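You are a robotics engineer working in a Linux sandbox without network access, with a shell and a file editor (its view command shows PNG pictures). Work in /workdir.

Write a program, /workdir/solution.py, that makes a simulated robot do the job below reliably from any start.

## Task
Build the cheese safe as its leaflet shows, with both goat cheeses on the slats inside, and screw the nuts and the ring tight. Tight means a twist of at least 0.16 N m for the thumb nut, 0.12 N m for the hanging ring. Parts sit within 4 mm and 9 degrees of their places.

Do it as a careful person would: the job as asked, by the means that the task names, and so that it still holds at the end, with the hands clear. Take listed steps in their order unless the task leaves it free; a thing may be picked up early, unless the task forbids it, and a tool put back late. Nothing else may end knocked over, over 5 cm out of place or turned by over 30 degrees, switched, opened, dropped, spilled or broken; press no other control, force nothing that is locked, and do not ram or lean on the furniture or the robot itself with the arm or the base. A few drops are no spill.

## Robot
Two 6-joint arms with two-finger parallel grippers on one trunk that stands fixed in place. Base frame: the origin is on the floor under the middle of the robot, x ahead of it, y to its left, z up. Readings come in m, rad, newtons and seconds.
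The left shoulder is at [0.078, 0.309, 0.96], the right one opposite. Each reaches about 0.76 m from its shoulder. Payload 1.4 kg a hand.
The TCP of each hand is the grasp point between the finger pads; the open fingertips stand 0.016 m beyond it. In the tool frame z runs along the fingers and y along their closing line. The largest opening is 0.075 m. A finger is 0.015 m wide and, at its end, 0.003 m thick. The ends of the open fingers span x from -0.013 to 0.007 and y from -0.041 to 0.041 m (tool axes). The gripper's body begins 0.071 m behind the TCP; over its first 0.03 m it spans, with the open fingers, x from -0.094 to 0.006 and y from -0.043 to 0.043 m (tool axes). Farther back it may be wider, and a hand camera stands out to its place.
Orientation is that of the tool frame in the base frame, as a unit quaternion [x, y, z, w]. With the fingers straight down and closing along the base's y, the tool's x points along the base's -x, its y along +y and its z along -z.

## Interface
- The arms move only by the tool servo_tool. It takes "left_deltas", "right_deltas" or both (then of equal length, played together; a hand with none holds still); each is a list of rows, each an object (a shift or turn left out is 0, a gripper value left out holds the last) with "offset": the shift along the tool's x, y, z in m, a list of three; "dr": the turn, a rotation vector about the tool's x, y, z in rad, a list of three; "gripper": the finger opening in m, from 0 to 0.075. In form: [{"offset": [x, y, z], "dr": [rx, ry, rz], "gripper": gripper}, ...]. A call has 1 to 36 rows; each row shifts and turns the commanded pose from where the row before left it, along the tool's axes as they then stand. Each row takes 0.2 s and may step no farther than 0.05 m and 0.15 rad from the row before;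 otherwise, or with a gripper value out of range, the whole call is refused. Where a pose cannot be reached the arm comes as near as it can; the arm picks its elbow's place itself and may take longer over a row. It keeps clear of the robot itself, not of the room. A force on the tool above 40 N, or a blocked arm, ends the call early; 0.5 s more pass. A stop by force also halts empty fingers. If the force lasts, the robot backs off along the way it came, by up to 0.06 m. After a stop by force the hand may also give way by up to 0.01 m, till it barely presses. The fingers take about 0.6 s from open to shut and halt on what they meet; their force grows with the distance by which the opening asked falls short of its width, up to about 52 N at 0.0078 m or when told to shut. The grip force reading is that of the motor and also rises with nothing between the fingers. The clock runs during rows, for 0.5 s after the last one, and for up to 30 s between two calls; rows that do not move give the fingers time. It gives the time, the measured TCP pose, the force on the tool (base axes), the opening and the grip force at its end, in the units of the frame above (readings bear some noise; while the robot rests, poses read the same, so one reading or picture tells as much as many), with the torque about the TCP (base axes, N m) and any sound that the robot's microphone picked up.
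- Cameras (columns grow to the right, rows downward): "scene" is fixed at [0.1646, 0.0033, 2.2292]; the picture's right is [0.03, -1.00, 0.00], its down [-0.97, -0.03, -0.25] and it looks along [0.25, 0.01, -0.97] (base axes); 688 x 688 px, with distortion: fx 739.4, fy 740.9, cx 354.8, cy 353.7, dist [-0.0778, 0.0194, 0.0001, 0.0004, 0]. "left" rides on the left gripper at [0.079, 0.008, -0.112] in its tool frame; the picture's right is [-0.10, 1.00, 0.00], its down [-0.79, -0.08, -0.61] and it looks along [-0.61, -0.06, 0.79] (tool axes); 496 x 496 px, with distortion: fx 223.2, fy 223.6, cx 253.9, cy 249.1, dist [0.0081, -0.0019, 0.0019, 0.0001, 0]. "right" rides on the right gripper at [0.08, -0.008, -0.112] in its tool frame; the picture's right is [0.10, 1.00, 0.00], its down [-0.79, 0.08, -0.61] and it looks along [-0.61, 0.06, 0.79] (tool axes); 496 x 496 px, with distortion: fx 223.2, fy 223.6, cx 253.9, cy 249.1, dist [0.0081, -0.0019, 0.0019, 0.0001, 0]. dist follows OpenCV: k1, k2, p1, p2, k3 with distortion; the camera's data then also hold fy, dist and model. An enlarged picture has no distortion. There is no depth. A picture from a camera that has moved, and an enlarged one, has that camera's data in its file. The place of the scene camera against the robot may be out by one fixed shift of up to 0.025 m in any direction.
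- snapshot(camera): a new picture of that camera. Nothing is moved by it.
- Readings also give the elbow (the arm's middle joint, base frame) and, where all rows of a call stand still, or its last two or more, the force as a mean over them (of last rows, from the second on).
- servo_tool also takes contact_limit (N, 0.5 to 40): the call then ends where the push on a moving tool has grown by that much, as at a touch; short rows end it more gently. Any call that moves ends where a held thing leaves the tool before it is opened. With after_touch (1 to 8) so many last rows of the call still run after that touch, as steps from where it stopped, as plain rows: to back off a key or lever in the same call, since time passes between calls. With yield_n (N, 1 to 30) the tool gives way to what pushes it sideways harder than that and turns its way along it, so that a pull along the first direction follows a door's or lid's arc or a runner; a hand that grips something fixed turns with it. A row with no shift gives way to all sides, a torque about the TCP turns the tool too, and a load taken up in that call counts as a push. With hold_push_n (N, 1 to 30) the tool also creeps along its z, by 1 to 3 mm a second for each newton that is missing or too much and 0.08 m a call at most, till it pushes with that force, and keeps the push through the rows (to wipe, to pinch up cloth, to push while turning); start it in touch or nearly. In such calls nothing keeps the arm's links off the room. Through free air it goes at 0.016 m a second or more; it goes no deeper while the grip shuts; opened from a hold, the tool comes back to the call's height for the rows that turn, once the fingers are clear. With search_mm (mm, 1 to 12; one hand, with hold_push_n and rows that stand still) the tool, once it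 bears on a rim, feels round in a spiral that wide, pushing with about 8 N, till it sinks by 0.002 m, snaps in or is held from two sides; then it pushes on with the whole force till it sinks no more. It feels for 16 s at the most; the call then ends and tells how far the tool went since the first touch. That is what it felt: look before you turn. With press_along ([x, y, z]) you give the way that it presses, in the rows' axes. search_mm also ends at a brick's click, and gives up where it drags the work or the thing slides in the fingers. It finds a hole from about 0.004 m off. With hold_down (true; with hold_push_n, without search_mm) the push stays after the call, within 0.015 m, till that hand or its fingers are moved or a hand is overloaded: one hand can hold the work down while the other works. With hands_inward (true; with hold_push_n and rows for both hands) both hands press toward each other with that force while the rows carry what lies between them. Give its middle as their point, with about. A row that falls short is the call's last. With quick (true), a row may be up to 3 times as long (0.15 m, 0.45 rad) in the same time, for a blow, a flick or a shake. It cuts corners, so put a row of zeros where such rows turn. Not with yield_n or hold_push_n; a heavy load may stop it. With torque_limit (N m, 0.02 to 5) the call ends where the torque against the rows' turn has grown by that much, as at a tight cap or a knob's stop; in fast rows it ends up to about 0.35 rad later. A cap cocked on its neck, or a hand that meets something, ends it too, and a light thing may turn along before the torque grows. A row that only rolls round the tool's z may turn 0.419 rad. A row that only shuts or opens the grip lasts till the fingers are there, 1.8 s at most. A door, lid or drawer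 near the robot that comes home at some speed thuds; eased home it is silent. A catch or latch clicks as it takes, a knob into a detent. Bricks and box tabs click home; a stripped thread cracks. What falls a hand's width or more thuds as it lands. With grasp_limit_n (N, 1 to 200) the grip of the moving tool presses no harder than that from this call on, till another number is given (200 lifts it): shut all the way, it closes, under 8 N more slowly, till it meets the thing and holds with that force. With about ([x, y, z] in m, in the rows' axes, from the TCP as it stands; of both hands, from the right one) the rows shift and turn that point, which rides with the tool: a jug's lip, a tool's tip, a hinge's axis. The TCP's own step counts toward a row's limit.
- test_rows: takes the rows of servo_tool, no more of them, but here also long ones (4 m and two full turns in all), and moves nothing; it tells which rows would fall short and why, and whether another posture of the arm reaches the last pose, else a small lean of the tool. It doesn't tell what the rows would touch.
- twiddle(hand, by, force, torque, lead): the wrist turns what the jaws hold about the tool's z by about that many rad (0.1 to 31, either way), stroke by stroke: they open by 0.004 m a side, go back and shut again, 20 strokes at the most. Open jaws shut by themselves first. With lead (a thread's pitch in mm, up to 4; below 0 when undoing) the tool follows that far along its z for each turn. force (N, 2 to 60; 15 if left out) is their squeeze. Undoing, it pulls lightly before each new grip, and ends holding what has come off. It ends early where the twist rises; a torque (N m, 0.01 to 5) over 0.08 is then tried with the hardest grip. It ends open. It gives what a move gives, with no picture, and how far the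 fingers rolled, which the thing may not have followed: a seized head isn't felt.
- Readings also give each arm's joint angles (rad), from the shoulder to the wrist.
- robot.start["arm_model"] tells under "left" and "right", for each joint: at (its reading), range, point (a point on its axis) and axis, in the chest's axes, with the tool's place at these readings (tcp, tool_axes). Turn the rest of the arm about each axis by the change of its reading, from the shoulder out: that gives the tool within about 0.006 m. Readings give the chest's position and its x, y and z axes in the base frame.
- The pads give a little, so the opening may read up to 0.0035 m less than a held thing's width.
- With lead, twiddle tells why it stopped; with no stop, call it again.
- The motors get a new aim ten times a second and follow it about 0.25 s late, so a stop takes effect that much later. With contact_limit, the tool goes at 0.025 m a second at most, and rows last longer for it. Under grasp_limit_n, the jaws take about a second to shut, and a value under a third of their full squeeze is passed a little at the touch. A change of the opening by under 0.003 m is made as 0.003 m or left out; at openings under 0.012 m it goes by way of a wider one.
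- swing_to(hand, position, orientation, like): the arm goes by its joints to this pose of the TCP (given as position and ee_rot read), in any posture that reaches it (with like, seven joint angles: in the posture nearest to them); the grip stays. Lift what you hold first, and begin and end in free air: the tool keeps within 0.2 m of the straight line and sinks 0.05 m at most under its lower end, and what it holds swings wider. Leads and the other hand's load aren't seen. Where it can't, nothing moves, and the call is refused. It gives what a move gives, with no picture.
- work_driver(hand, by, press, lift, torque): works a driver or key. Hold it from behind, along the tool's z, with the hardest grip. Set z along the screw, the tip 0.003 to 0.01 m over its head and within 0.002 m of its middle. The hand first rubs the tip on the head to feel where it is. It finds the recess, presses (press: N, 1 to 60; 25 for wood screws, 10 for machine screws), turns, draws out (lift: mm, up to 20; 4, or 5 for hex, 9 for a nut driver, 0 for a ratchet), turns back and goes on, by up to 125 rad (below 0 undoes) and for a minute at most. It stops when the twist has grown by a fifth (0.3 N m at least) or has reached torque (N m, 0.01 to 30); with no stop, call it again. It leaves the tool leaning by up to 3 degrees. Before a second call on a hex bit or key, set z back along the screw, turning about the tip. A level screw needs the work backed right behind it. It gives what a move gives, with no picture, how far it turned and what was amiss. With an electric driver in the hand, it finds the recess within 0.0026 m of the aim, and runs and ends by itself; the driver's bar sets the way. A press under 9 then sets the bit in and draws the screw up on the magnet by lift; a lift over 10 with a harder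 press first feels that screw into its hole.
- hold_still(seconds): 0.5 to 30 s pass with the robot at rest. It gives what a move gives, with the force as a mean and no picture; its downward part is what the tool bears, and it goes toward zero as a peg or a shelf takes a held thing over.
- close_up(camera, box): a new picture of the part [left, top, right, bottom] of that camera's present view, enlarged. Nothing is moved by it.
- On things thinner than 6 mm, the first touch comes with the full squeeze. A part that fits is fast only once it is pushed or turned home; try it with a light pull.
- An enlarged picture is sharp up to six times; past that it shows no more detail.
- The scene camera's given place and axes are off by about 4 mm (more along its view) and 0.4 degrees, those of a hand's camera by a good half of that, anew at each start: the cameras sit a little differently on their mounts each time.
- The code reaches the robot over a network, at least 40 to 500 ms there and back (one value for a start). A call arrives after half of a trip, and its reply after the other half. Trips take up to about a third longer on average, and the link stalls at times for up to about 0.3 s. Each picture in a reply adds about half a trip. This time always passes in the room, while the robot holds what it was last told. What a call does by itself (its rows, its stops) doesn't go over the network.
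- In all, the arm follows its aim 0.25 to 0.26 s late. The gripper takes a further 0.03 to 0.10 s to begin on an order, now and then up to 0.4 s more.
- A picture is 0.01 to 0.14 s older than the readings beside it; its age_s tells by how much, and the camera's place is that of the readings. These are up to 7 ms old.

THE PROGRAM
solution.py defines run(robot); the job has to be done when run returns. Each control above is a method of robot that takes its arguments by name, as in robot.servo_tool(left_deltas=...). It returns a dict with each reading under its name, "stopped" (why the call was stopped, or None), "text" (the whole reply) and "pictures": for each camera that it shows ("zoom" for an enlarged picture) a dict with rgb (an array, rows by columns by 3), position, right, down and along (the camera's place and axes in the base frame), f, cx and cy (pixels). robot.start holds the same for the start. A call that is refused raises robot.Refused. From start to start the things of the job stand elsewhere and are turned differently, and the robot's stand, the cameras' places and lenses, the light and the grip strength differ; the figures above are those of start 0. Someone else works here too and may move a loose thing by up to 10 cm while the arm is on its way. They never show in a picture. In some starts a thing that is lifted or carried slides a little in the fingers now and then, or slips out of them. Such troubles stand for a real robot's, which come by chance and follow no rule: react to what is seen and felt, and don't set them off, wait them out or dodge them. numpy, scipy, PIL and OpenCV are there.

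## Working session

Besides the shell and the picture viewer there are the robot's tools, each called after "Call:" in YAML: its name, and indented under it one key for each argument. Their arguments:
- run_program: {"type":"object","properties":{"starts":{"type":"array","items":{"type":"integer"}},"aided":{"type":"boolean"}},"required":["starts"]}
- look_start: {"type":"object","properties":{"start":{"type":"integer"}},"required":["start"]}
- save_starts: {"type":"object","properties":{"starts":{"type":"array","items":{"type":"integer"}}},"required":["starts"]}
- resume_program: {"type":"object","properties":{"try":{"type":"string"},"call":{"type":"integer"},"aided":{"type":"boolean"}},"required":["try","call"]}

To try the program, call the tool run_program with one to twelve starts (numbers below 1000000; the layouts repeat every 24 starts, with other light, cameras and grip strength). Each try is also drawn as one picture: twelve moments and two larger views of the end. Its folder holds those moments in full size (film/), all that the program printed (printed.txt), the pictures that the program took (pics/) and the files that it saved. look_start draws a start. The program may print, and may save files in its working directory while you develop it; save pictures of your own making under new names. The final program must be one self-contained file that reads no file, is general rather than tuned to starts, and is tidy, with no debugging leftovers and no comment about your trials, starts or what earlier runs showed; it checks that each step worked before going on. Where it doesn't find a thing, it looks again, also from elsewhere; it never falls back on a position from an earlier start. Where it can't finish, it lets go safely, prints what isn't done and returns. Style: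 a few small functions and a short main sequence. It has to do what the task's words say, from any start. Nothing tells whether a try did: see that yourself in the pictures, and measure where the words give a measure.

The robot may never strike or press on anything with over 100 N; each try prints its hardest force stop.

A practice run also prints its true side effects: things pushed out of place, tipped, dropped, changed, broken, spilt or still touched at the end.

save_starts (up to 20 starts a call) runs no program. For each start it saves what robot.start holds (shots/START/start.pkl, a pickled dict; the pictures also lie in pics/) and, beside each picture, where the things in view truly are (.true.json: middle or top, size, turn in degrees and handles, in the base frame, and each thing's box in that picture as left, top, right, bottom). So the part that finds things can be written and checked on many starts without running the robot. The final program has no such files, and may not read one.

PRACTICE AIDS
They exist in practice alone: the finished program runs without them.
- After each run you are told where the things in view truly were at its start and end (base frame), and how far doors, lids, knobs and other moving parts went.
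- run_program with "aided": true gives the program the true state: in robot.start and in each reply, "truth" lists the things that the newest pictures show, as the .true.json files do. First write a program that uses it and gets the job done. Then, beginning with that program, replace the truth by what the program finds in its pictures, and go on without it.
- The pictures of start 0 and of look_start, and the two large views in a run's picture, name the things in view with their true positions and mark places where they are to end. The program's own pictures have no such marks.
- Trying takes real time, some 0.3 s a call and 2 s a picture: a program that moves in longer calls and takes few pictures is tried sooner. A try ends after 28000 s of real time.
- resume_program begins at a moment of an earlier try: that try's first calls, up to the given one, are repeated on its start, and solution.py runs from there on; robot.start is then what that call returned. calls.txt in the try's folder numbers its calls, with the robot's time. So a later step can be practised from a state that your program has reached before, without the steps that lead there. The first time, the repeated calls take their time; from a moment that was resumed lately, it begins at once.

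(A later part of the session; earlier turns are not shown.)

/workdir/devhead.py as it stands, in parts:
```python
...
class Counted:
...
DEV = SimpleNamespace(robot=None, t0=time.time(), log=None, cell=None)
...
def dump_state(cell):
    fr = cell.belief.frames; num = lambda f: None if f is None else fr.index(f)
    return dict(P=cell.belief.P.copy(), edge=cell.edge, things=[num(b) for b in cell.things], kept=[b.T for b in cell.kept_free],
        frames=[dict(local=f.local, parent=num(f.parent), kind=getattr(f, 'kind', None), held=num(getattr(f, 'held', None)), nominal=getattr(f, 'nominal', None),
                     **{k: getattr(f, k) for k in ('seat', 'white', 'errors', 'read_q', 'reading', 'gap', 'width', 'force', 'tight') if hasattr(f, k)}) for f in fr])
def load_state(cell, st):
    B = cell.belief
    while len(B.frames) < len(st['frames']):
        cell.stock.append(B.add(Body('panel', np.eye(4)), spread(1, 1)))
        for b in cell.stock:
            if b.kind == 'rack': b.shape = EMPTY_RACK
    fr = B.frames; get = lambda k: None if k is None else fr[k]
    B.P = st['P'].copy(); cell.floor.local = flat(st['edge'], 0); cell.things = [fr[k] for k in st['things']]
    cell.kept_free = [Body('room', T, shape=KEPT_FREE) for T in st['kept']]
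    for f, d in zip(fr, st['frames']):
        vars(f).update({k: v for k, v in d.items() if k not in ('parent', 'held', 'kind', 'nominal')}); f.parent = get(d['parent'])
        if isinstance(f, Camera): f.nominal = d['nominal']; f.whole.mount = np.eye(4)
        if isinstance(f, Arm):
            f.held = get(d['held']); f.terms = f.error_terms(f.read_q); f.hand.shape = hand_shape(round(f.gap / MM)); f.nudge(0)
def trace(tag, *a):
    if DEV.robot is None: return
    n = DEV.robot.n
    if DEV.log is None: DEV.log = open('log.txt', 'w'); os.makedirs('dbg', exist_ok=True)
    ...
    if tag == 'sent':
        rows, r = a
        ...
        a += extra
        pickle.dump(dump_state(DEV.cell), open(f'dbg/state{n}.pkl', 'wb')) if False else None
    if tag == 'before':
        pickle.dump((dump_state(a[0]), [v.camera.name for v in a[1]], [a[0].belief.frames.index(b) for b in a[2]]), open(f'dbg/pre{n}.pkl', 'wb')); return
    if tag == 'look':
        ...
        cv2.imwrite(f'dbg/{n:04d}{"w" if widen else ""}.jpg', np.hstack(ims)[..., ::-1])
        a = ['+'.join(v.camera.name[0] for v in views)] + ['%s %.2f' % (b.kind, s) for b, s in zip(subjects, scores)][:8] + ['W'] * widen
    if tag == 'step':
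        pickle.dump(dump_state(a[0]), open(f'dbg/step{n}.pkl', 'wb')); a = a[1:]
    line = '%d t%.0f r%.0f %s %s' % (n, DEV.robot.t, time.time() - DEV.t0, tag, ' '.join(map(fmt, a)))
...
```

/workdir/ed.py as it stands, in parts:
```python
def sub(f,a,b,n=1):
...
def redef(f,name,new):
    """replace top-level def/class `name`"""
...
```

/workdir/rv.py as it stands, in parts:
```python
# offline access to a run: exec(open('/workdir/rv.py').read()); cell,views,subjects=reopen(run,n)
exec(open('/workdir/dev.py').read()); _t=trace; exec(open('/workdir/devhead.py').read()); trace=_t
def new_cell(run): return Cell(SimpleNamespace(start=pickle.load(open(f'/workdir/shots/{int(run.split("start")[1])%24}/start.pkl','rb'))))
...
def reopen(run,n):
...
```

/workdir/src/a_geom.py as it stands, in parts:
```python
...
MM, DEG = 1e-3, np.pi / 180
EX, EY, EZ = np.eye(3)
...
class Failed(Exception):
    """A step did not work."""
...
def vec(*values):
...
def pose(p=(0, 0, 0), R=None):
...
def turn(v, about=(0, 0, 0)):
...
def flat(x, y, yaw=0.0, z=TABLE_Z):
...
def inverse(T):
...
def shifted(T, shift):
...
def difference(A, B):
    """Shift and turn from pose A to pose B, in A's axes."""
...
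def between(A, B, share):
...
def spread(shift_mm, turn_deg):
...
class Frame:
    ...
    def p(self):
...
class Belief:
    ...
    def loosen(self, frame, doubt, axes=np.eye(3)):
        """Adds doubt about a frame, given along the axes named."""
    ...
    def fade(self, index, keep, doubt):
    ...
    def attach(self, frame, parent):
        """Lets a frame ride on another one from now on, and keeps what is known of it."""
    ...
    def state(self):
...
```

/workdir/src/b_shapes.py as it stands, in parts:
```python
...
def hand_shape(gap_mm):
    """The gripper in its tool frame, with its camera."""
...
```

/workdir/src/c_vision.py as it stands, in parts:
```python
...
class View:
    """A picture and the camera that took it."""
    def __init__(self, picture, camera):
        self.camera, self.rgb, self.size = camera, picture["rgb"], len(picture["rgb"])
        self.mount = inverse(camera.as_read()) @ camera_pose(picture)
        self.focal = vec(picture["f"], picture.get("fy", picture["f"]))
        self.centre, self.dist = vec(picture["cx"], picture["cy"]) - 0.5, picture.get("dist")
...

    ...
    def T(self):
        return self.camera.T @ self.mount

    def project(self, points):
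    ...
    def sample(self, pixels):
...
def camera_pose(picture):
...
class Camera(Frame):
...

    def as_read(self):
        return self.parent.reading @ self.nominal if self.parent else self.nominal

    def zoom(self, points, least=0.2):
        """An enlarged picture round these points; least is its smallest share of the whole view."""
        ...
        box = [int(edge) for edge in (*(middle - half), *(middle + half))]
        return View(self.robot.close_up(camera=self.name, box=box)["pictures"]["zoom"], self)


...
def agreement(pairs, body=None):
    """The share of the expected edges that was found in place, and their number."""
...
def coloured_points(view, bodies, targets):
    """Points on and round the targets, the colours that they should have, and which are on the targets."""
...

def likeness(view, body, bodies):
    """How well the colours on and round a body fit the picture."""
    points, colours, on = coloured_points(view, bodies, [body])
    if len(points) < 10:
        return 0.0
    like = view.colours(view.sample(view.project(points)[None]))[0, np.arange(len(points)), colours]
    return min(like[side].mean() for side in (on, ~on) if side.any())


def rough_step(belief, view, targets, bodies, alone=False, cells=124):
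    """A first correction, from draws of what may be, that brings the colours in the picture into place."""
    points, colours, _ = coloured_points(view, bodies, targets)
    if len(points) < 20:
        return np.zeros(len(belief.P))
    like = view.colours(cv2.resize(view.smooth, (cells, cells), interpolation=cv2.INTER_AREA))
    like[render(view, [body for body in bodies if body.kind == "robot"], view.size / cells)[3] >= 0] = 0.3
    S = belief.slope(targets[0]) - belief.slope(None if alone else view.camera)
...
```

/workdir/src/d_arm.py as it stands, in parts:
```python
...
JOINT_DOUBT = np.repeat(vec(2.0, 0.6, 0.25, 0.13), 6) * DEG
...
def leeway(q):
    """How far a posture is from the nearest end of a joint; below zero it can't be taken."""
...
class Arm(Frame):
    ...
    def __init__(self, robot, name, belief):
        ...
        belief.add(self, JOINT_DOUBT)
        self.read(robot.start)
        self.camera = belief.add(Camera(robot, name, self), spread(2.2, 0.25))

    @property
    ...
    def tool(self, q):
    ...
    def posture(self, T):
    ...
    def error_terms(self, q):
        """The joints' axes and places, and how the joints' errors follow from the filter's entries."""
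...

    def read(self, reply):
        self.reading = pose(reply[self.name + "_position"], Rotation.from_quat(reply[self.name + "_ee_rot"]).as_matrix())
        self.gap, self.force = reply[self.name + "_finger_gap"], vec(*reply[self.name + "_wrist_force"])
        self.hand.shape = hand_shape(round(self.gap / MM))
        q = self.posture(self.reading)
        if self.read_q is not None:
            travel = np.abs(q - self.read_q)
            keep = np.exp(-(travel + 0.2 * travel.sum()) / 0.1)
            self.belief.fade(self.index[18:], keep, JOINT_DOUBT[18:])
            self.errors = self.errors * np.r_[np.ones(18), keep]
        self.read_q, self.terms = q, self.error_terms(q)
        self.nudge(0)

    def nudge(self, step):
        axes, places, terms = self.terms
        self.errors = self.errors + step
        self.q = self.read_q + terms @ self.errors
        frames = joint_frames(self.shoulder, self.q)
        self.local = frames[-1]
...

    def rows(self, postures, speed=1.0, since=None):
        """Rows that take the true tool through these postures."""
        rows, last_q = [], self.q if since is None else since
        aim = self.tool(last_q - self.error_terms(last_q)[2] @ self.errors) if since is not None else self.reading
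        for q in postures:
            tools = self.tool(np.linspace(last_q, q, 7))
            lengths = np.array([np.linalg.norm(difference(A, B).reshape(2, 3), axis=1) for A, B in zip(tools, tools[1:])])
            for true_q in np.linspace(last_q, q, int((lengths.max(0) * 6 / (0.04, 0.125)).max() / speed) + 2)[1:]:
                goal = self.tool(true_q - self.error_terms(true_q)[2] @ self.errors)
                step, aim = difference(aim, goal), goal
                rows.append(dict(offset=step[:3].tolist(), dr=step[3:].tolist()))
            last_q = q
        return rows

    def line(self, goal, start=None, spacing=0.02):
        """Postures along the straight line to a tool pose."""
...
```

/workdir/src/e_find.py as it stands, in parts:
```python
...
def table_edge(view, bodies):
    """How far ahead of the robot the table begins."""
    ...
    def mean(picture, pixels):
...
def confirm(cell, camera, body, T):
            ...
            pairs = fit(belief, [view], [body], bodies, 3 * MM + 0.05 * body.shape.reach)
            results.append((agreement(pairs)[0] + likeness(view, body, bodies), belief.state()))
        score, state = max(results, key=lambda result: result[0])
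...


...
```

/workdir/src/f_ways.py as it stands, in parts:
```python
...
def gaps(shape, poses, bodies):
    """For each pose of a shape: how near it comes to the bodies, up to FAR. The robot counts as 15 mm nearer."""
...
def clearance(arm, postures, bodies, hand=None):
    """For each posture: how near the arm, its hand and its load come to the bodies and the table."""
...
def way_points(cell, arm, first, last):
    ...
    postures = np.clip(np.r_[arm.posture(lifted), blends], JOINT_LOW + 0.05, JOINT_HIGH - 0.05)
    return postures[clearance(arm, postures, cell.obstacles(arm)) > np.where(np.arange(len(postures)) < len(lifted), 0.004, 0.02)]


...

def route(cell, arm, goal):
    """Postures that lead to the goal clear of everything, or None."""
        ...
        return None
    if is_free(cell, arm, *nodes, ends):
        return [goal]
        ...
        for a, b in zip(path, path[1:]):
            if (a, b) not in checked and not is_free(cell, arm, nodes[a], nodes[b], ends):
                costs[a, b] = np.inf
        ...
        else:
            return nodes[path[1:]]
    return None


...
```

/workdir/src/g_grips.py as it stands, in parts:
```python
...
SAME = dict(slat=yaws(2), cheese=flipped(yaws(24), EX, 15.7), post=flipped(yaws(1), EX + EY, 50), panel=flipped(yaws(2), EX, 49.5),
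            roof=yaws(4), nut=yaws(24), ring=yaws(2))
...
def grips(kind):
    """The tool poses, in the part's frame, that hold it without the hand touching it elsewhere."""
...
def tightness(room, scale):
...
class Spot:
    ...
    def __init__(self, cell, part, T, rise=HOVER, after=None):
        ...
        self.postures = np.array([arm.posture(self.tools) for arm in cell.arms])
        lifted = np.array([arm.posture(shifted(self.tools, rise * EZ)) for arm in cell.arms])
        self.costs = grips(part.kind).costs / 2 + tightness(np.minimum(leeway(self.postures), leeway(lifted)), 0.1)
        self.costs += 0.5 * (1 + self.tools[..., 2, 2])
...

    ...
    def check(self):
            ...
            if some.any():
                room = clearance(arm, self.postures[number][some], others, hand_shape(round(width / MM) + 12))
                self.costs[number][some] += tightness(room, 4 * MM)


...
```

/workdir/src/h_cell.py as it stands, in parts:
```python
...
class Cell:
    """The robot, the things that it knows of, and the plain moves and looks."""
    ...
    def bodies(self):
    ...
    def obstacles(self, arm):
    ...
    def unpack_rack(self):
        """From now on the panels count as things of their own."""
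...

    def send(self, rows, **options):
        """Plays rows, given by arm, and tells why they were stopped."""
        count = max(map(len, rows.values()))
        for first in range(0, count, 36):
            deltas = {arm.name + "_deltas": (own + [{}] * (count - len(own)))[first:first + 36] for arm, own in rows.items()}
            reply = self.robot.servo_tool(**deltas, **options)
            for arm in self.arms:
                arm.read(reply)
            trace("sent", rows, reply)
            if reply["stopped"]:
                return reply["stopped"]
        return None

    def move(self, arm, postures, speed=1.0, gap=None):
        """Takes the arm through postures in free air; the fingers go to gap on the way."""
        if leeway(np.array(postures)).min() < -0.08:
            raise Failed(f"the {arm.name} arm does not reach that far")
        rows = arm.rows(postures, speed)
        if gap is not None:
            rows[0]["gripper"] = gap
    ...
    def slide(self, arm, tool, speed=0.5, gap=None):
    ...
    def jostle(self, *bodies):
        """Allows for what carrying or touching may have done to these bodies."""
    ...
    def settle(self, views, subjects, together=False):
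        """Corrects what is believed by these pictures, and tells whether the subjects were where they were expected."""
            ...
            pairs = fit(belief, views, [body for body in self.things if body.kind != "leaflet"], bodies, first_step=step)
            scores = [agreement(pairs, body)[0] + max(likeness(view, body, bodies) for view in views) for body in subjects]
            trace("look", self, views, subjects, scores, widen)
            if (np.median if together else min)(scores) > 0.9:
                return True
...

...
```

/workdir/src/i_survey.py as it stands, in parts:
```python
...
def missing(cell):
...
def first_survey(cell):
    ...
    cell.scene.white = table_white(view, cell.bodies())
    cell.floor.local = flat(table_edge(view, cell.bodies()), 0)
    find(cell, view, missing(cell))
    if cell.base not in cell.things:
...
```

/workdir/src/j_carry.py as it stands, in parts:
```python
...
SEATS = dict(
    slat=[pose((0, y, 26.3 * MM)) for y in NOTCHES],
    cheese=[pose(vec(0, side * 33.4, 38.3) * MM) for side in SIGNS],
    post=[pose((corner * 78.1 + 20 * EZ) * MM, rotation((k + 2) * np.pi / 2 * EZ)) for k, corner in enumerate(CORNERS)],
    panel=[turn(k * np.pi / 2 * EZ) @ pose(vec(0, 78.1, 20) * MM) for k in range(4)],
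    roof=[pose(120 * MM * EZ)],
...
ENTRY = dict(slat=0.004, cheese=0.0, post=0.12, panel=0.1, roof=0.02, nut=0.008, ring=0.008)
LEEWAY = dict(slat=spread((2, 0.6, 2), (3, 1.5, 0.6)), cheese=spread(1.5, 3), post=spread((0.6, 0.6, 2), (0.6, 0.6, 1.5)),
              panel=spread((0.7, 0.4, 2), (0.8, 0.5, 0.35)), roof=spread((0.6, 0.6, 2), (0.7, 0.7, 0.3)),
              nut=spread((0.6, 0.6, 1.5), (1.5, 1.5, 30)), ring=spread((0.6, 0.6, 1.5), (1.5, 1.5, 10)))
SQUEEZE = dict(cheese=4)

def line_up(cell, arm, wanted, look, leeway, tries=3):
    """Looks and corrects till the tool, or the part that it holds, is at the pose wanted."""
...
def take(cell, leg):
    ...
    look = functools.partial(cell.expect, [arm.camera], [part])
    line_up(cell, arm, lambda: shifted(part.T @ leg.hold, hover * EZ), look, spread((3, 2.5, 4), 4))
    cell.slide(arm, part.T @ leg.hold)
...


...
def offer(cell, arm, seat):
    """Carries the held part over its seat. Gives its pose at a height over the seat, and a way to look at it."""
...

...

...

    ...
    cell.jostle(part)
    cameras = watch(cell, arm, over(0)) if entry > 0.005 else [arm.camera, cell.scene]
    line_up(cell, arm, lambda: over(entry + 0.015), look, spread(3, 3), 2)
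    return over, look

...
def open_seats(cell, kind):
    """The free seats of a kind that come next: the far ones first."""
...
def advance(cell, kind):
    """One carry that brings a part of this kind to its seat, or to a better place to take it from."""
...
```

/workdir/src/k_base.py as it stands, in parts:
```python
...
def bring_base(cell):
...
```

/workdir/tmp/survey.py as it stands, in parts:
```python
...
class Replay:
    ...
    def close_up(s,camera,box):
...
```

View /workdir/tmp/a.png

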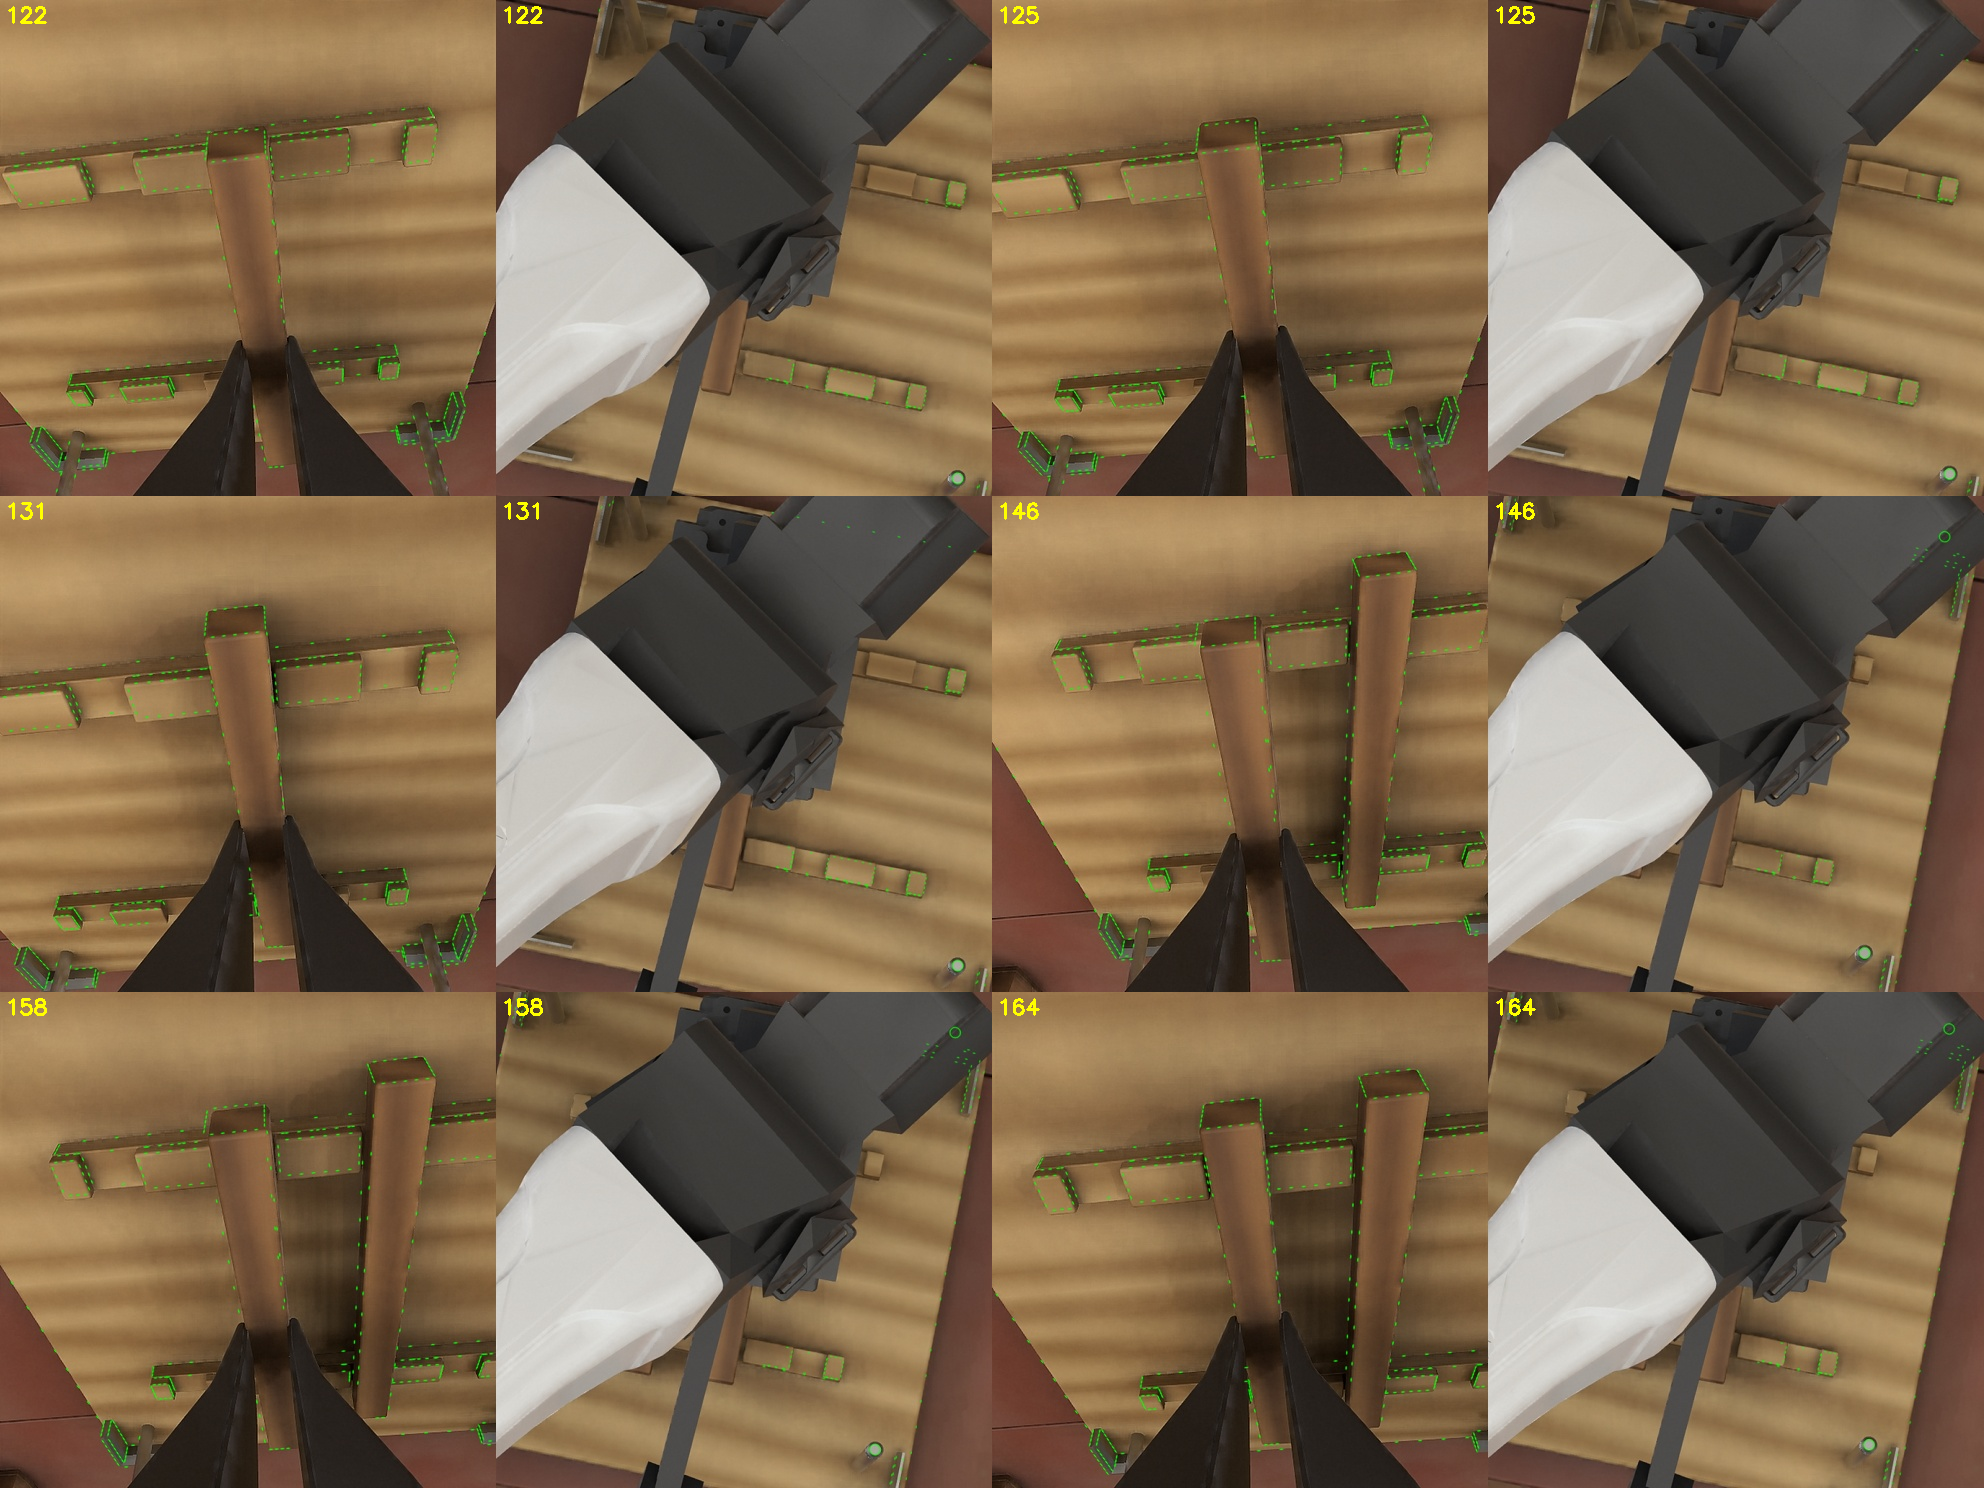

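```bash
cd /workdir; cat > tmp/f4.py <<'E'
exec(open('/workdir/rv.py').read())
np.set_printoptions(precision=1,suppress=True,linewidth=200)
cell,views,subs=reopen('011_start2',173); cell.settle(views,subs); a=cell.arms[0]; part=subs[0]
cell.belief.attach(part,a); a.held=part; a.hand.shape=hand_shape(11)
T=shifted(a.T,0.04*EZ); q=a.posture(T); a.read_q=q-a.terms[2]@a.errors; a.terms=a.error_terms(a.read_q); a.nudge(0)
print('now',a.p*1e3,clearance(a,a.q[None],cell.obstacles(a))*1e3)
for k in open_seats(cell,'slat'):
  for S in SAME['slat']:
    for rise in (0,0.019):
        g=a.posture(shifted(cell.base.T@SEATS['slat'][k]@S,rise*EZ)@inverse(part.local))
        print(k,rise,g,leeway(g),clearance(a,g[None],cell.obstacles(a))*1e3,[(b.kind,round(float(gaps(a.hand.shape,a.tool(g)[None],[b])[0]*1e3),1)) for b in cell.obstacles(a) if gaps(a.hand.shape,a.tool(g)[None],[b])[0]<0.029])
    if leeway(g)>0: t=time.time(); print([route(cell,a,g) is not None for _ in range(3)],time.time()-t)
E
OMP_NUM_THREADS=1 python3 tmp/f4.py
```

```text
now [415.4 297.7 801.4] [30.]
0 0 [-0.6  1.5  0.2  1.8  0.2  2.5] -0.5408530123200976 [-5.2] [('base', -0.6), ('slat', 11.1), ('slat', -2.1)]
0 0.019 [-0.6  1.4  0.2  1.8  0.2  2.5] -0.5408530123200976 [-2.2] [('base', 8.2), ('slat', 14.6), ('slat', 1.8)]
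0 0 [-0.7  1.1  0.9  0.8 -0.3 -0.7] 0.42080346468386587 [0.] [('base', 8.4), ('slat', 15.2)]
0 0.019 [-0.7  1.1  0.9  0.9 -0.3 -0.7] 0.3843918431125253 [15.7] [('base', 23.5), ('slat', 21.0)]
[True, True, True] 1.3078334331512451
3 0 [-0.5  1.4  0.2  1.8  0.2  2.7] -0.6912518967363699 [-0.7] [('base', 8.8), ('slat', 16.5)]
3 0.019 [-0.5  1.4  0.2  1.9  0.2  2.7] -0.6912518967363699 [14.6] [('base', 22.5), ('slat', 22.5)]
3 0 [-0.6  0.8  1.5  0.5 -0.2 -0.5] 0.9386095065160769 [0.] [('base', 8.4), ('slat', 13.1)]
3 0.019 [-0.6  0.8  1.4  0.6 -0.2 -0.5] 0.8824726709595658 [15.7] [('base', 23.5), ('slat', 18.2)]
[False, False, False] 2.1316065788269043
```

```bash
cd /workdir; cat > tmp/e.py <<'E'
from ed import *
sub('c_vision.py','''        self.mount = inverse(camera.as_read()) @ camera_pose(picture)\n''','')
sub('c_vision.py','return self.camera.T @ self.mount','return self.camera.T')
sub('c_vision.py','''    def as_read(self):
        return self.parent.reading @ self.nominal if self.parent else self.nominal

''','')
sub('c_vision.py','''        return View(self.robot.close_up(camera=self.name, box=box)["pictures"]["zoom"], self)''',
'''        picture = self.robot.close_up(camera=self.name, box=box)["pictures"]["zoom"]
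        if self.parent:
            self.parent.locate(camera_pose(picture) @ inverse(self.nominal))
        return View(picture, self)''')
redef('c_vision.py','likeness','''
def likeness(view, body, bodies):
    """How well the colours on and round a body fit the picture; None if too little of it can be seen."""
    points, colours, on = coloured_points(view, bodies, [body])
    if on.sum() < 8:
        return None
    like = view.colours(view.sample(view.project(points)[None]))[0, np.arange(len(points)), colours]
    return min(like[side].mean() for side in (on, ~on) if side.any())


def merit(pairs, views, body, bodies):
    """From 0 to 2: how well a body's edges and colours fit the pictures; None if it is hidden."""
    share, count = agreement(pairs, body)
    likes = [like for view in views if (like := likeness(view, body, bodies)) is not None]
    return share + max(likes) if likes and count >= 10 else None
''')
sub('e_find.py','results.append((agreement(pairs)[0] + likeness(view, body, bodies), belief.state()))','results.append((merit(pairs, [view], body, bodies) or 0, belief.state()))')
redef('d_arm.py','Arm.read','''
    def read(self, reply):
        self.gap, self.force = reply[self.name + "_finger_gap"], vec(*reply[self.name + "_wrist_force"])
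        self.twist = reply[self.name + "_wrist_torque"][2]
        self.hand.shape = hand_shape(round(self.gap / MM))
        self.locate(pose(reply[self.name + "_position"], Rotation.from_quat(reply[self.name + "_ee_rot"]).as_matrix()))

    def locate(self, reading):
        """Takes in a new reading of the tool's pose. What was known of the joints' play fades as they move."""
        q = self.posture(reading)
        if self.read_q is not None:
            travel = np.abs(q - self.read_q)
            keep = np.exp(-(travel + 0.2 * travel.sum()) / 0.1)
            self.belief.fade(self.index[18:], keep, JOINT_DOUBT[18:])
            self.errors = self.errors * np.r_[np.ones(18), keep]
        self.reading, self.read_q, self.terms = reading, q, self.error_terms(q)
        self.nudge(0)
''')
sub('d_arm.py','''        self.read(robot.start)
''','''        self.read(robot.start)
        self.aim = self.reading
''')
redef('d_arm.py','Arm.rows','''
    def rows(self, postures, speed=1.0, since=None):
        """Rows that take the true tool through these postures, from where the rows before have left its aim."""
        rows, last_q = [], self.q if since is None else since
        for q in postures:
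            tools = self.tool(np.linspace(last_q, q, 7))
            lengths = np.array([np.linalg.norm(difference(A, B).reshape(2, 3), axis=1) for A, B in zip(tools, tools[1:])])
            for true_q in np.linspace(last_q, q, int((lengths.max(0) * 6 / (0.038, 0.115)).max() / speed) + 2)[1:]:
                goal = self.tool(true_q - self.error_terms(true_q)[2] @ self.errors)
                step, self.aim = difference(self.aim, goal), goal
                rows.append(dict(offset=step[:3].tolist(), dr=step[3:].tolist()))
            last_q = q
        return rows
''')
redef('h_cell.py','Cell.send','''
    def send(self, rows, **options):
        """Plays rows, given by arm, and tells why they were stopped."""
        count = max(map(len, rows.values()))
        for first in range(0, count, 36):
            deltas = {arm.name + "_deltas": (own + [{}] * (count - len(own)))[first:first + 36] for arm, own in rows.items()}
            reply = self.robot.servo_tool(**deltas, **options)
            for arm in self.arms:
                arm.read(reply)
            trace("sent", rows, reply)
            if reply["stopped"]:
                break
        for arm in rows:
            lost = reply["stopped"] or np.abs(difference(arm.reading, arm.aim) / spread(6, 1.2)).max() > 1
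            arm.aim = between(arm.reading, arm.aim, 0 if lost else 0.7)
            if arm.held:
                self.belief.loosen(arm.held, spread(0.3, 0.3))
        return reply["stopped"]
''')
sub('h_cell.py','''            scores = [agreement(pairs, body)[0] + max(likeness(view, body, bodies) for view in views) for body in subjects]
            trace("look", self, views, subjects, scores, widen)
            if (np.median if together else min)(scores) > 0.9:''','''            scores = [merit(pairs, views, body, bodies) for body in subjects]
            trace("look", self, views, subjects, scores, widen)
            if (np.median if together else min)([score for score in scores if score is not None] or [not (together or widen)]) > 0.9:''')
redef('f_ways.py','is_free','''
def is_free(cell, arm, first, last, ends, margin):
    """Whether the arm gets from one posture to another by this margin; near the route's ends it may pass more closely."""
    postures = np.linspace(first, last, int(np.abs(last - first).max() / 0.035) + 3)
    places = arm.tool(postures)[:, :3, 3]
    need = np.min([np.minimum(margin, min(gap - MM, margin / 4) + 4 * margin * np.linalg.norm(places - end, axis=1)) for end, gap in ends], 0)
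    if arm.held and places[:, 0].min() < min(cell.edge + 0.03, *(end[0] - MM for end, _ in ends)):
        return False
    return all((clearance(arm, postures[k::3], cell.obstacles(arm)) >= need[k::3]).all() for k in range(3))
''')
sub('f_ways.py','def route(cell, arm, goal):','def route(cell, arm, goal, margin=0.02):')
sub('f_ways.py','is_free(cell, arm, *nodes, ends)','is_free(cell, arm, *nodes, ends, margin)')
sub('f_ways.py','nodes[a], nodes[b], ends)','nodes[a], nodes[b], ends, margin)')
sub('f_ways.py','''            return nodes[path[1:]]
    return None''','''            return nodes[path[1:]]
    return route(cell, arm, goal, margin / 2) if margin > 0.006 else None''')
sub('f_ways.py','0.004, 0.02)]','0.002, 0.02)]')
sub('g_grips.py','''        lifted = np.array([arm.posture(shifted(self.tools, rise * EZ)) for arm in cell.arms])
        self.costs = grips(part.kind).costs / 2 + tightness(np.minimum(leeway(self.postures), leeway(lifted)), 0.1)''',
'''        self.lifted = np.array([arm.posture(shifted(self.tools, rise * EZ)) for arm in cell.arms])
        self.costs = grips(part.kind).costs / 2 + tightness(np.minimum(leeway(self.postures), leeway(self.lifted)), 0.1)''')
sub('g_grips.py','''                room = clearance(arm, self.postures[number][some], others, hand_shape(round(width / MM) + 12))
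                self.costs[number][some] += tightness(room, 4 * MM)''','''                hand = hand_shape(round(width / MM) + 12)
                room = np.minimum(*(clearance(arm, postures[number][some], others, hand) for postures in (self.postures, self.lifted)))
                self.costs[number][some] += tightness(room, 4 * MM)''')
sub('j_carry.py','look, spread((3, 2.5, 4), 4))','look, spread((5, 4, 8), 4))')
sub('j_carry.py','if entry > 0.005 else','if entry else')
sub('j_carry.py','look, spread(3, 3), 2)','look, spread(6, 3), 2)')
redef('j_carry.py','insert','''
def circling(first, last, radius):
    """Poses that sink from one to the other and circle a little meanwhile, so that a part slips off a rim."""
    shares = np.linspace(0, 1, 15)[1:]
    swings = radius * np.sin(np.pi * shares ** 1.5)[:, None] * np.c_[np.cos(14 * shares), np.sin(14 * shares), np.sin(9 * shares)]
    return [shifted(between(first, last, min(2.5 * share, 1)), swing * (1, 1, 0)) @ turn(5 * swing * EZ) for share, swing in zip(shares, swings)]


def insert(cell, arm, seat):
    """Lowers the held part into its seat; where it catches on a rim, it is lifted and lined up again."""
    part, entry = arm.held, ENTRY[arm.held.kind]
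    over, look = offer(cell, arm, seat)
    for attempt in range(6):
        cell.slide(arm, over(entry + 0.004) @ inverse(part.local))
        line_up(cell, arm, lambda: over(entry + 0.004), look, LEEWAY[part.kind], 3)
        for stage, rise in enumerate(STAGES[part.kind]):
            poses = circling(part.T, over(rise), (1.2 + 0.4 * attempt) * MM) if stage == 0 and entry else [over(rise)]
            cell.move(arm, arm.posture(np.array(poses) @ inverse(part.local)) if len(poses) > 1 else arm.line(poses[0] @ inverse(part.local)), 0.25)
            cell.jostle(part, cell.base)
            look()
            trace("lowered", part.kind, rise, difference(over(rise), part.T) / spread(1, 1), arm.force)
            if part.p[2] - over(max(rise, 0))[2, 3] > (3 * MM if rise > 0 else 1.3 * MM):
                break
        else:
            return
    raise Failed(f"the {part.kind} does not go in")
''')
sub('j_carry.py','SQUEEZE = dict','''STAGES = dict(slat=[-0.001], cheese=[0], post=[0.113, 0.06, 0.013, -0.001], panel=[0.094, 0.05, -0.001], roof=[0.014, -0.001])
SQUEEZE = dict''')
sub('j_carry.py','slat=spread((2, 0.6, 2), (3, 1.5, 0.6)), cheese=spread(1.5, 3), post=spread((0.6, 0.6, 2), (0.6, 0.6, 1.5))','slat=spread((2.5, 1.2, 2.5), (3, 1.5, 0.8)), cheese=spread(2, 3), post=spread((1.3, 1.3, 2.5), (0.8, 0.8, 1.5))')
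sub('j_carry.py','panel=spread((0.7, 0.4, 2), (0.8, 0.5, 0.35)), roof=spread((0.6, 0.6, 2), (0.7, 0.7, 0.3))','panel=spread((1.3, 1, 2.5), (0.8, 0.6, 0.6)), roof=spread((1.3, 1.3, 2.5), (0.8, 0.8, 0.5))')
sub('i_survey.py','''    cell.floor.local = flat(table_edge(view, cell.bodies()), 0)
    cell.unpack_rack()''','''    cell.floor.local = flat(table_edge(view, cell.bodies()), 0)
    cell.unpack_rack()''')
sub('/workdir/devhead.py',"['%s %.2f' % (b.kind, s) for","['%s %.2f' % (b.kind, -1 if s is None else s) for")
sub('/workdir/devhead.py',"; f.whole.mount = np.eye(4)","")
sub('/workdir/devhead.py',"'reading', 'gap',","'reading', 'aim', 'gap',")
sub('/workdir/devhead.py',"""        pickle.dump(dump_state(DEV.cell), open(f'dbg/state{n}.pkl', 'wb')) if False else None\n""","")
sub('/workdir/devhead.py',"    if tag == 'step':\n","    if tag == 'trouble':\n        pickle.dump(dump_state(DEV.cell), open(f'dbg/trouble{n}.pkl', 'wb'))\n    if tag == 'step':\n")
E
python3 tmp/e.py; cat > m1.py <<'E'
def run(robot):
    DEV.robot = robot = Counted(robot); cell = DEV.cell = Cell(robot)
    try:
        first_survey(cell); trace('step', cell, 'surveyed', [b.kind for b in missing(cell)])
        bring_base(cell); trace('step', cell, 'base', cell.base.p * 1e3)
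        for kind in ('slat', 'cheese', 'post', 'panel', 'roof'):
            while open_seats(cell, kind):
                advance(cell, kind); trace('step', cell, kind)
    except Exception as e:
        trace('trouble', repr(e)); DEV.log.write(traceback.format_exc()); DEV.log.flush()
    trace('end')
E
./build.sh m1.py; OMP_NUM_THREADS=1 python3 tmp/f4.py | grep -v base
```

```text
built
now [415.2 298.  801. ] [30.]
[True, True, True] 0.5024240016937256
[True, True, True] 0.21633625030517578
```

Call:
run_program:
  starts: [2,4,8,13]

```text
start 2: the program ran to its end; ended at 251 s after 128 calls; force stops 0; side effects: none; picture: runs/013_start2/film.png
truly, at the start (base frame, m): grooved post middle [0.45, -0.285, 0.79], turned 41.0 degrees; gauze panel middle [0.67, -0.195, 0.793], turned 0.0 degrees; oak slat middle [0.447, 0.432, 0.746], turned -121.0 degrees; grooved post middle [0.474, -0.059, 0.79], turned 144.0 degrees; gauze panel middle [0.67, -0.245, 0.793], turned 0.0 degrees; oak slat middle [0.456, 0.32, 0.746], turned 3.0 degrees; grooved post middle [0.4, -0.257, 0.79], turned -8.0 degrees; gauze panel middle [0.67, -0.295, 0.793], turned 0.0 degrees; oak slat middle [0.603, 0.169, 0.746], turned 86.0 degrees; grooved post middle [0.434, -0.352, 0.79], turned -10.0 degrees; gauze panel middle [0.67, -0.345, 0.793], turned 0.0 degrees; oak slat middle [0.424, 0.288, 0.746], turned -1.0 degrees; small goat cheese middle [0.47, 0.175, 0.757], turned -6.0 degrees; small goat cheese middle [0.459, 0.097, 0.757], turned 80.0 degrees; cheese safe roof middle [0.662, 0.32, 0.758], turned -179.0 degrees; thumb nut middle [0.515, -0.161, 0.747], turned 16.0 degrees
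truly, at the end (base frame, m): grooved post middle [0.45, -0.285, 0.79], turned 41.0 degrees; gauze panel middle [0.67, -0.195, 0.793], turned 0.0 degrees; oak slat middle [0.493, 0.019, 0.772], turned -91.0 degrees; grooved post middle [0.413, -0.461, 0.79], turned 29.0 degrees; gauze panel middle [0.67, -0.245, 0.793], turned 0.0 degrees; oak slat middle [0.456, 0.32, 0.746], turned 3.0 degrees; grooved post middle [0.4, -0.257, 0.79], turned -8.0 degrees; gauze panel middle [0.67, -0.295, 0.793], turned 0.0 degrees; oak slat middle [0.672, 0.158, 0.746], turned 87.0 degrees; grooved post middle [0.434, -0.352, 0.79], turned -10.0 degrees; gauze panel middle [0.67, -0.345, 0.793], turned 0.0 degrees; oak slat middle [0.424, 0.288, 0.746], turned -1.0 degrees; small goat cheese middle [0.47, 0.175, 0.757], turned -6.0 degrees; small goat cheese middle [0.426, 0.534, 0.757], turned 139.0 degrees; cheese safe roof middle [0.662, 0.32, 0.758], turned -179.0 degrees; thumb nut middle [0.515, -0.161, 0.747], turned 16.0 degrees
128 t250 r226 trouble Failed('the left arm does not reach that far')
128 t250 r226 end

start 4: the program ran to its end; ended at 566 s after 385 calls; force stops 0; side effects: wj post1 is still touched; picture: runs/013_start4/film.png
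truly, at the start (base frame, m): grooved post middle [0.35, -0.21, 0.79], turned 177.0 degrees; gauze panel middle [0.62, -0.245, 0.793], turned 0.0 degrees; oak slat middle [0.448, 0.459, 0.746], turned 152.0 degrees; grooved post middle [0.501, -0.271, 0.79], turned 92.0 degrees; gauze panel middle [0.62, -0.295, 0.793], turned 0.0 degrees; oak slat middle [0.574, 0.42, 0.746], turned 156.0 degrees; grooved post middle [0.624, -0.528, 0.79], turned -23.0 degrees; gauze panel middle [0.62, -0.345, 0.793], turned 0.0 degrees; oak slat middle [0.345, 0.281, 0.746], turned -175.0 degrees; grooved post middle [0.435, -0.215, 0.79], turned 12.0 degrees; gauze panel middle [0.62, -0.395, 0.793], turned 0.0 degrees; oak slat middle [0.484, 0.288, 0.746], turned 166.0 degrees; small goat cheese middle [0.395, 0.102, 0.757], turned -108.0 degrees; small goat cheese middle [0.4, 0.008, 0.757], turned 104.0 degrees; cheese safe roof middle [0.638, 0.175, 0.758], turned -89.0 degrees; thumb nut middle [0.404, 0.19, 0.747], turned 17.0 degrees
truly, at the end (base frame, m): grooved post middle [0.35, -0.21, 0.79], turned 177.0 degrees; gauze panel middle [0.62, -0.245, 0.793], turned 0.0 degrees; oak slat middle [0.436, -0.062, 0.772], turned 91.0 degrees; grooved post middle [0.513, -0.121, 0.866], turned 90.0 degrees; gauze panel middle [0.62, -0.295, 0.793], turned 0.0 degrees; oak slat middle [0.435, 0.006, 0.772], turned 91.0 degrees; grooved post middle [0.624, -0.528, 0.79], turned -23.0 degrees; gauze panel middle [0.62, -0.345, 0.793], turned 0.0 degrees; oak slat middle [0.438, -0.094, 0.772], turned -89.0 degrees; grooved post middle [0.435, -0.215, 0.79], turned 12.0 degrees; gauze panel middle [0.62, -0.395, 0.793], turned 0.0 degrees; oak slat middle [0.434, -0.028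, 0.772], turned 91.0 degrees; small goat cheese middle [0.435, -0.012, 0.795], turned -98.0 degrees; small goat cheese middle [0.436, -0.08, 0.795], turned -132.0 degrees; cheese safe roof middle [0.638, 0.175, 0.758], turned -89.0 degrees; thumb nut middle [0.404, 0.19, 0.747], turned 17.0 degrees
385 t565 r530 trouble Failed('the post does not go in')
385 t565 r530 end

start 8: the program ran to its end; ended at 466 s after 328 calls; force stops 0; side effects: none; picture: runs/013_start8/film.png
truly, at the start (base frame, m): grooved post middle [0.624, -0.188, 0.79], turned 175.0 degrees; gauze panel middle [0.62, -0.245, 0.793], turned 0.0 degrees; oak slat middle [0.357, 0.279, 0.746], turned 11.0 degrees; grooved post middle [0.5, -0.492, 0.79], turned 69.0 degrees; gauze panel middle [0.62, -0.295, 0.793], turned 0.0 degrees; oak slat middle [0.439, 0.467, 0.746], turned 97.0 degrees; grooved post middle [0.398, -0.162, 0.79], turned -144.0 degrees; gauze panel middle [0.62, -0.345, 0.793], turned 0.0 degrees; oak slat middle [0.502, 0.333, 0.746], turned -84.0 degrees; grooved post middle [0.387, -0.232, 0.79], turned 153.0 degrees; gauze panel middle [0.62, -0.395, 0.793], turned 0.0 degrees; oak slat middle [0.461, 0.392, 0.746], turned -111.0 degrees; small goat cheese middle [0.432, 0.229, 0.757], turned -156.0 degrees; small goat cheese middle [0.405, 0.028, 0.757], turned -111.0 degrees; cheese safe roof middle [0.592, 0.2, 0.758], turned -85.0 degrees; thumb nut middle [0.351, 0.184, 0.747], turned 164.0 degrees
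truly, at the end (base frame, m): grooved post middle [0.624, -0.188, 0.79], turned 175.0 degrees; gauze panel middle [0.62, -0.245, 0.793], turned 0.0 degrees; oak slat middle [0.434, -0.003, 0.772], turned 87.0 degrees; grooved post middle [0.5, -0.492, 0.79], turned 69.0 degrees; gauze panel middle [0.62, -0.295, 0.793], turned 0.0 degrees; oak slat middle [0.433, -0.036, 0.772], turned 87.0 degrees; grooved post middle [0.505, -0.136, 0.81], turned 87.0 degrees; gauze panel middle [0.62, -0.345, 0.793], turned 0.0 degrees; oak slat middle [0.432, -0.07, 0.772], turned -93.0 degrees; grooved post middle [0.514, 0.02, 0.81], turned 176.0 degrees; gauze panel middle [0.62, -0.395, 0.793], turned 0.0 degrees; oak slat middle [0.429, -0.103, 0.772], turned -93.0 degrees; small goat cheese middle [0.434, -0.018, 0.795], turned 61.0 degrees; small goat cheese middle [0.43, -0.085, 0.795], turned 105.0 degrees; cheese safe roof middle [0.592, 0.2, 0.758], turned -85.0 degrees; thumb nut middle [0.351, 0.184, 0.747], turned 164.0 degrees
328 t466 r464 trouble Failed('the right arm does not reach that far')
328 t466 r464 end

start 13: the program ran to its end; ended at 694 s after 365 calls; force stops 0; side effects: none; picture: runs/013_start13/film.png
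truly, at the start (base frame, m): grooved post middle [0.43, -0.359, 0.79], turned -86.0 degrees; gauze panel middle [0.62, -0.245, 0.793], turned 0.0 degrees; oak slat middle [0.39, 0.494, 0.746], turned 42.0 degrees; grooved post middle [0.497, -0.326, 0.79], turned -170.0 degrees; gauze panel middle [0.62, -0.295, 0.793], turned 0.0 degrees; oak slat middle [0.435, 0.355, 0.746], turned -63.0 degrees; grooved post middle [0.724, -0.187, 0.79], turned 176.0 degrees; gauze panel middle [0.62, -0.345, 0.793], turned 0.0 degrees; oak slat middle [0.525, 0.378, 0.746], turned -171.0 degrees; grooved post middle [0.59, -0.493, 0.79], turned 52.0 degrees; gauze panel middle [0.62, -0.395, 0.793], turned 0.0 degrees; oak slat middle [0.357, 0.245, 0.746], turned -2.0 degrees; small goat cheese middle [0.417, 0.179, 0.757], turned 167.0 degrees; small goat cheese middle [0.373, -0.052, 0.757], turned 85.0 degrees; cheese safe roof middle [0.597, 0.177, 0.758], turned 0.0 degrees; thumb nut middle [0.418, 0.037, 0.747], turned 156.0 degrees
truly, at the end (base frame, m): grooved post middle [0.518, 0.025, 0.81], turned 178.0 degrees; gauze panel middle [0.62, -0.245, 0.793], turned 0.0 degrees; oak slat middle [0.442, -0.002, 0.772], turned 89.0 degrees; grooved post middle [0.362, -0.127, 0.81], turned -90.0 degrees; gauze panel middle [0.62, -0.295, 0.793], turned 0.0 degrees; oak slat middle [0.441, -0.035, 0.772], turned -91.0 degrees; grooved post middle [0.394, 0.16, 0.79], turned -124.0 degrees; gauze panel middle [0.62, -0.345, 0.793], turned 0.0 degrees; oak slat middle [0.44, -0.102, 0.772], turned 89.0 degrees; grooved post middle [0.516, -0.13, 0.81], turned 89.0 degrees; gauze panel middle [0.62, -0.395, 0.793], turned 0.0 degrees; oak slat middle [0.439, -0.069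, 0.772], turned 89.0 degrees; small goat cheese middle [0.44, -0.016, 0.795], turned 35.0 degrees; small goat cheese middle [0.439, -0.086, 0.795], turned -12.0 degrees; cheese safe roof middle [0.597, 0.177, 0.758], turned 0.0 degrees; thumb nut middle [0.37, 0.398, 0.747], turned -126.0 degrees
365 t693 r546 trouble Failed('the post has slipped out')
365 t693 r546 end
```

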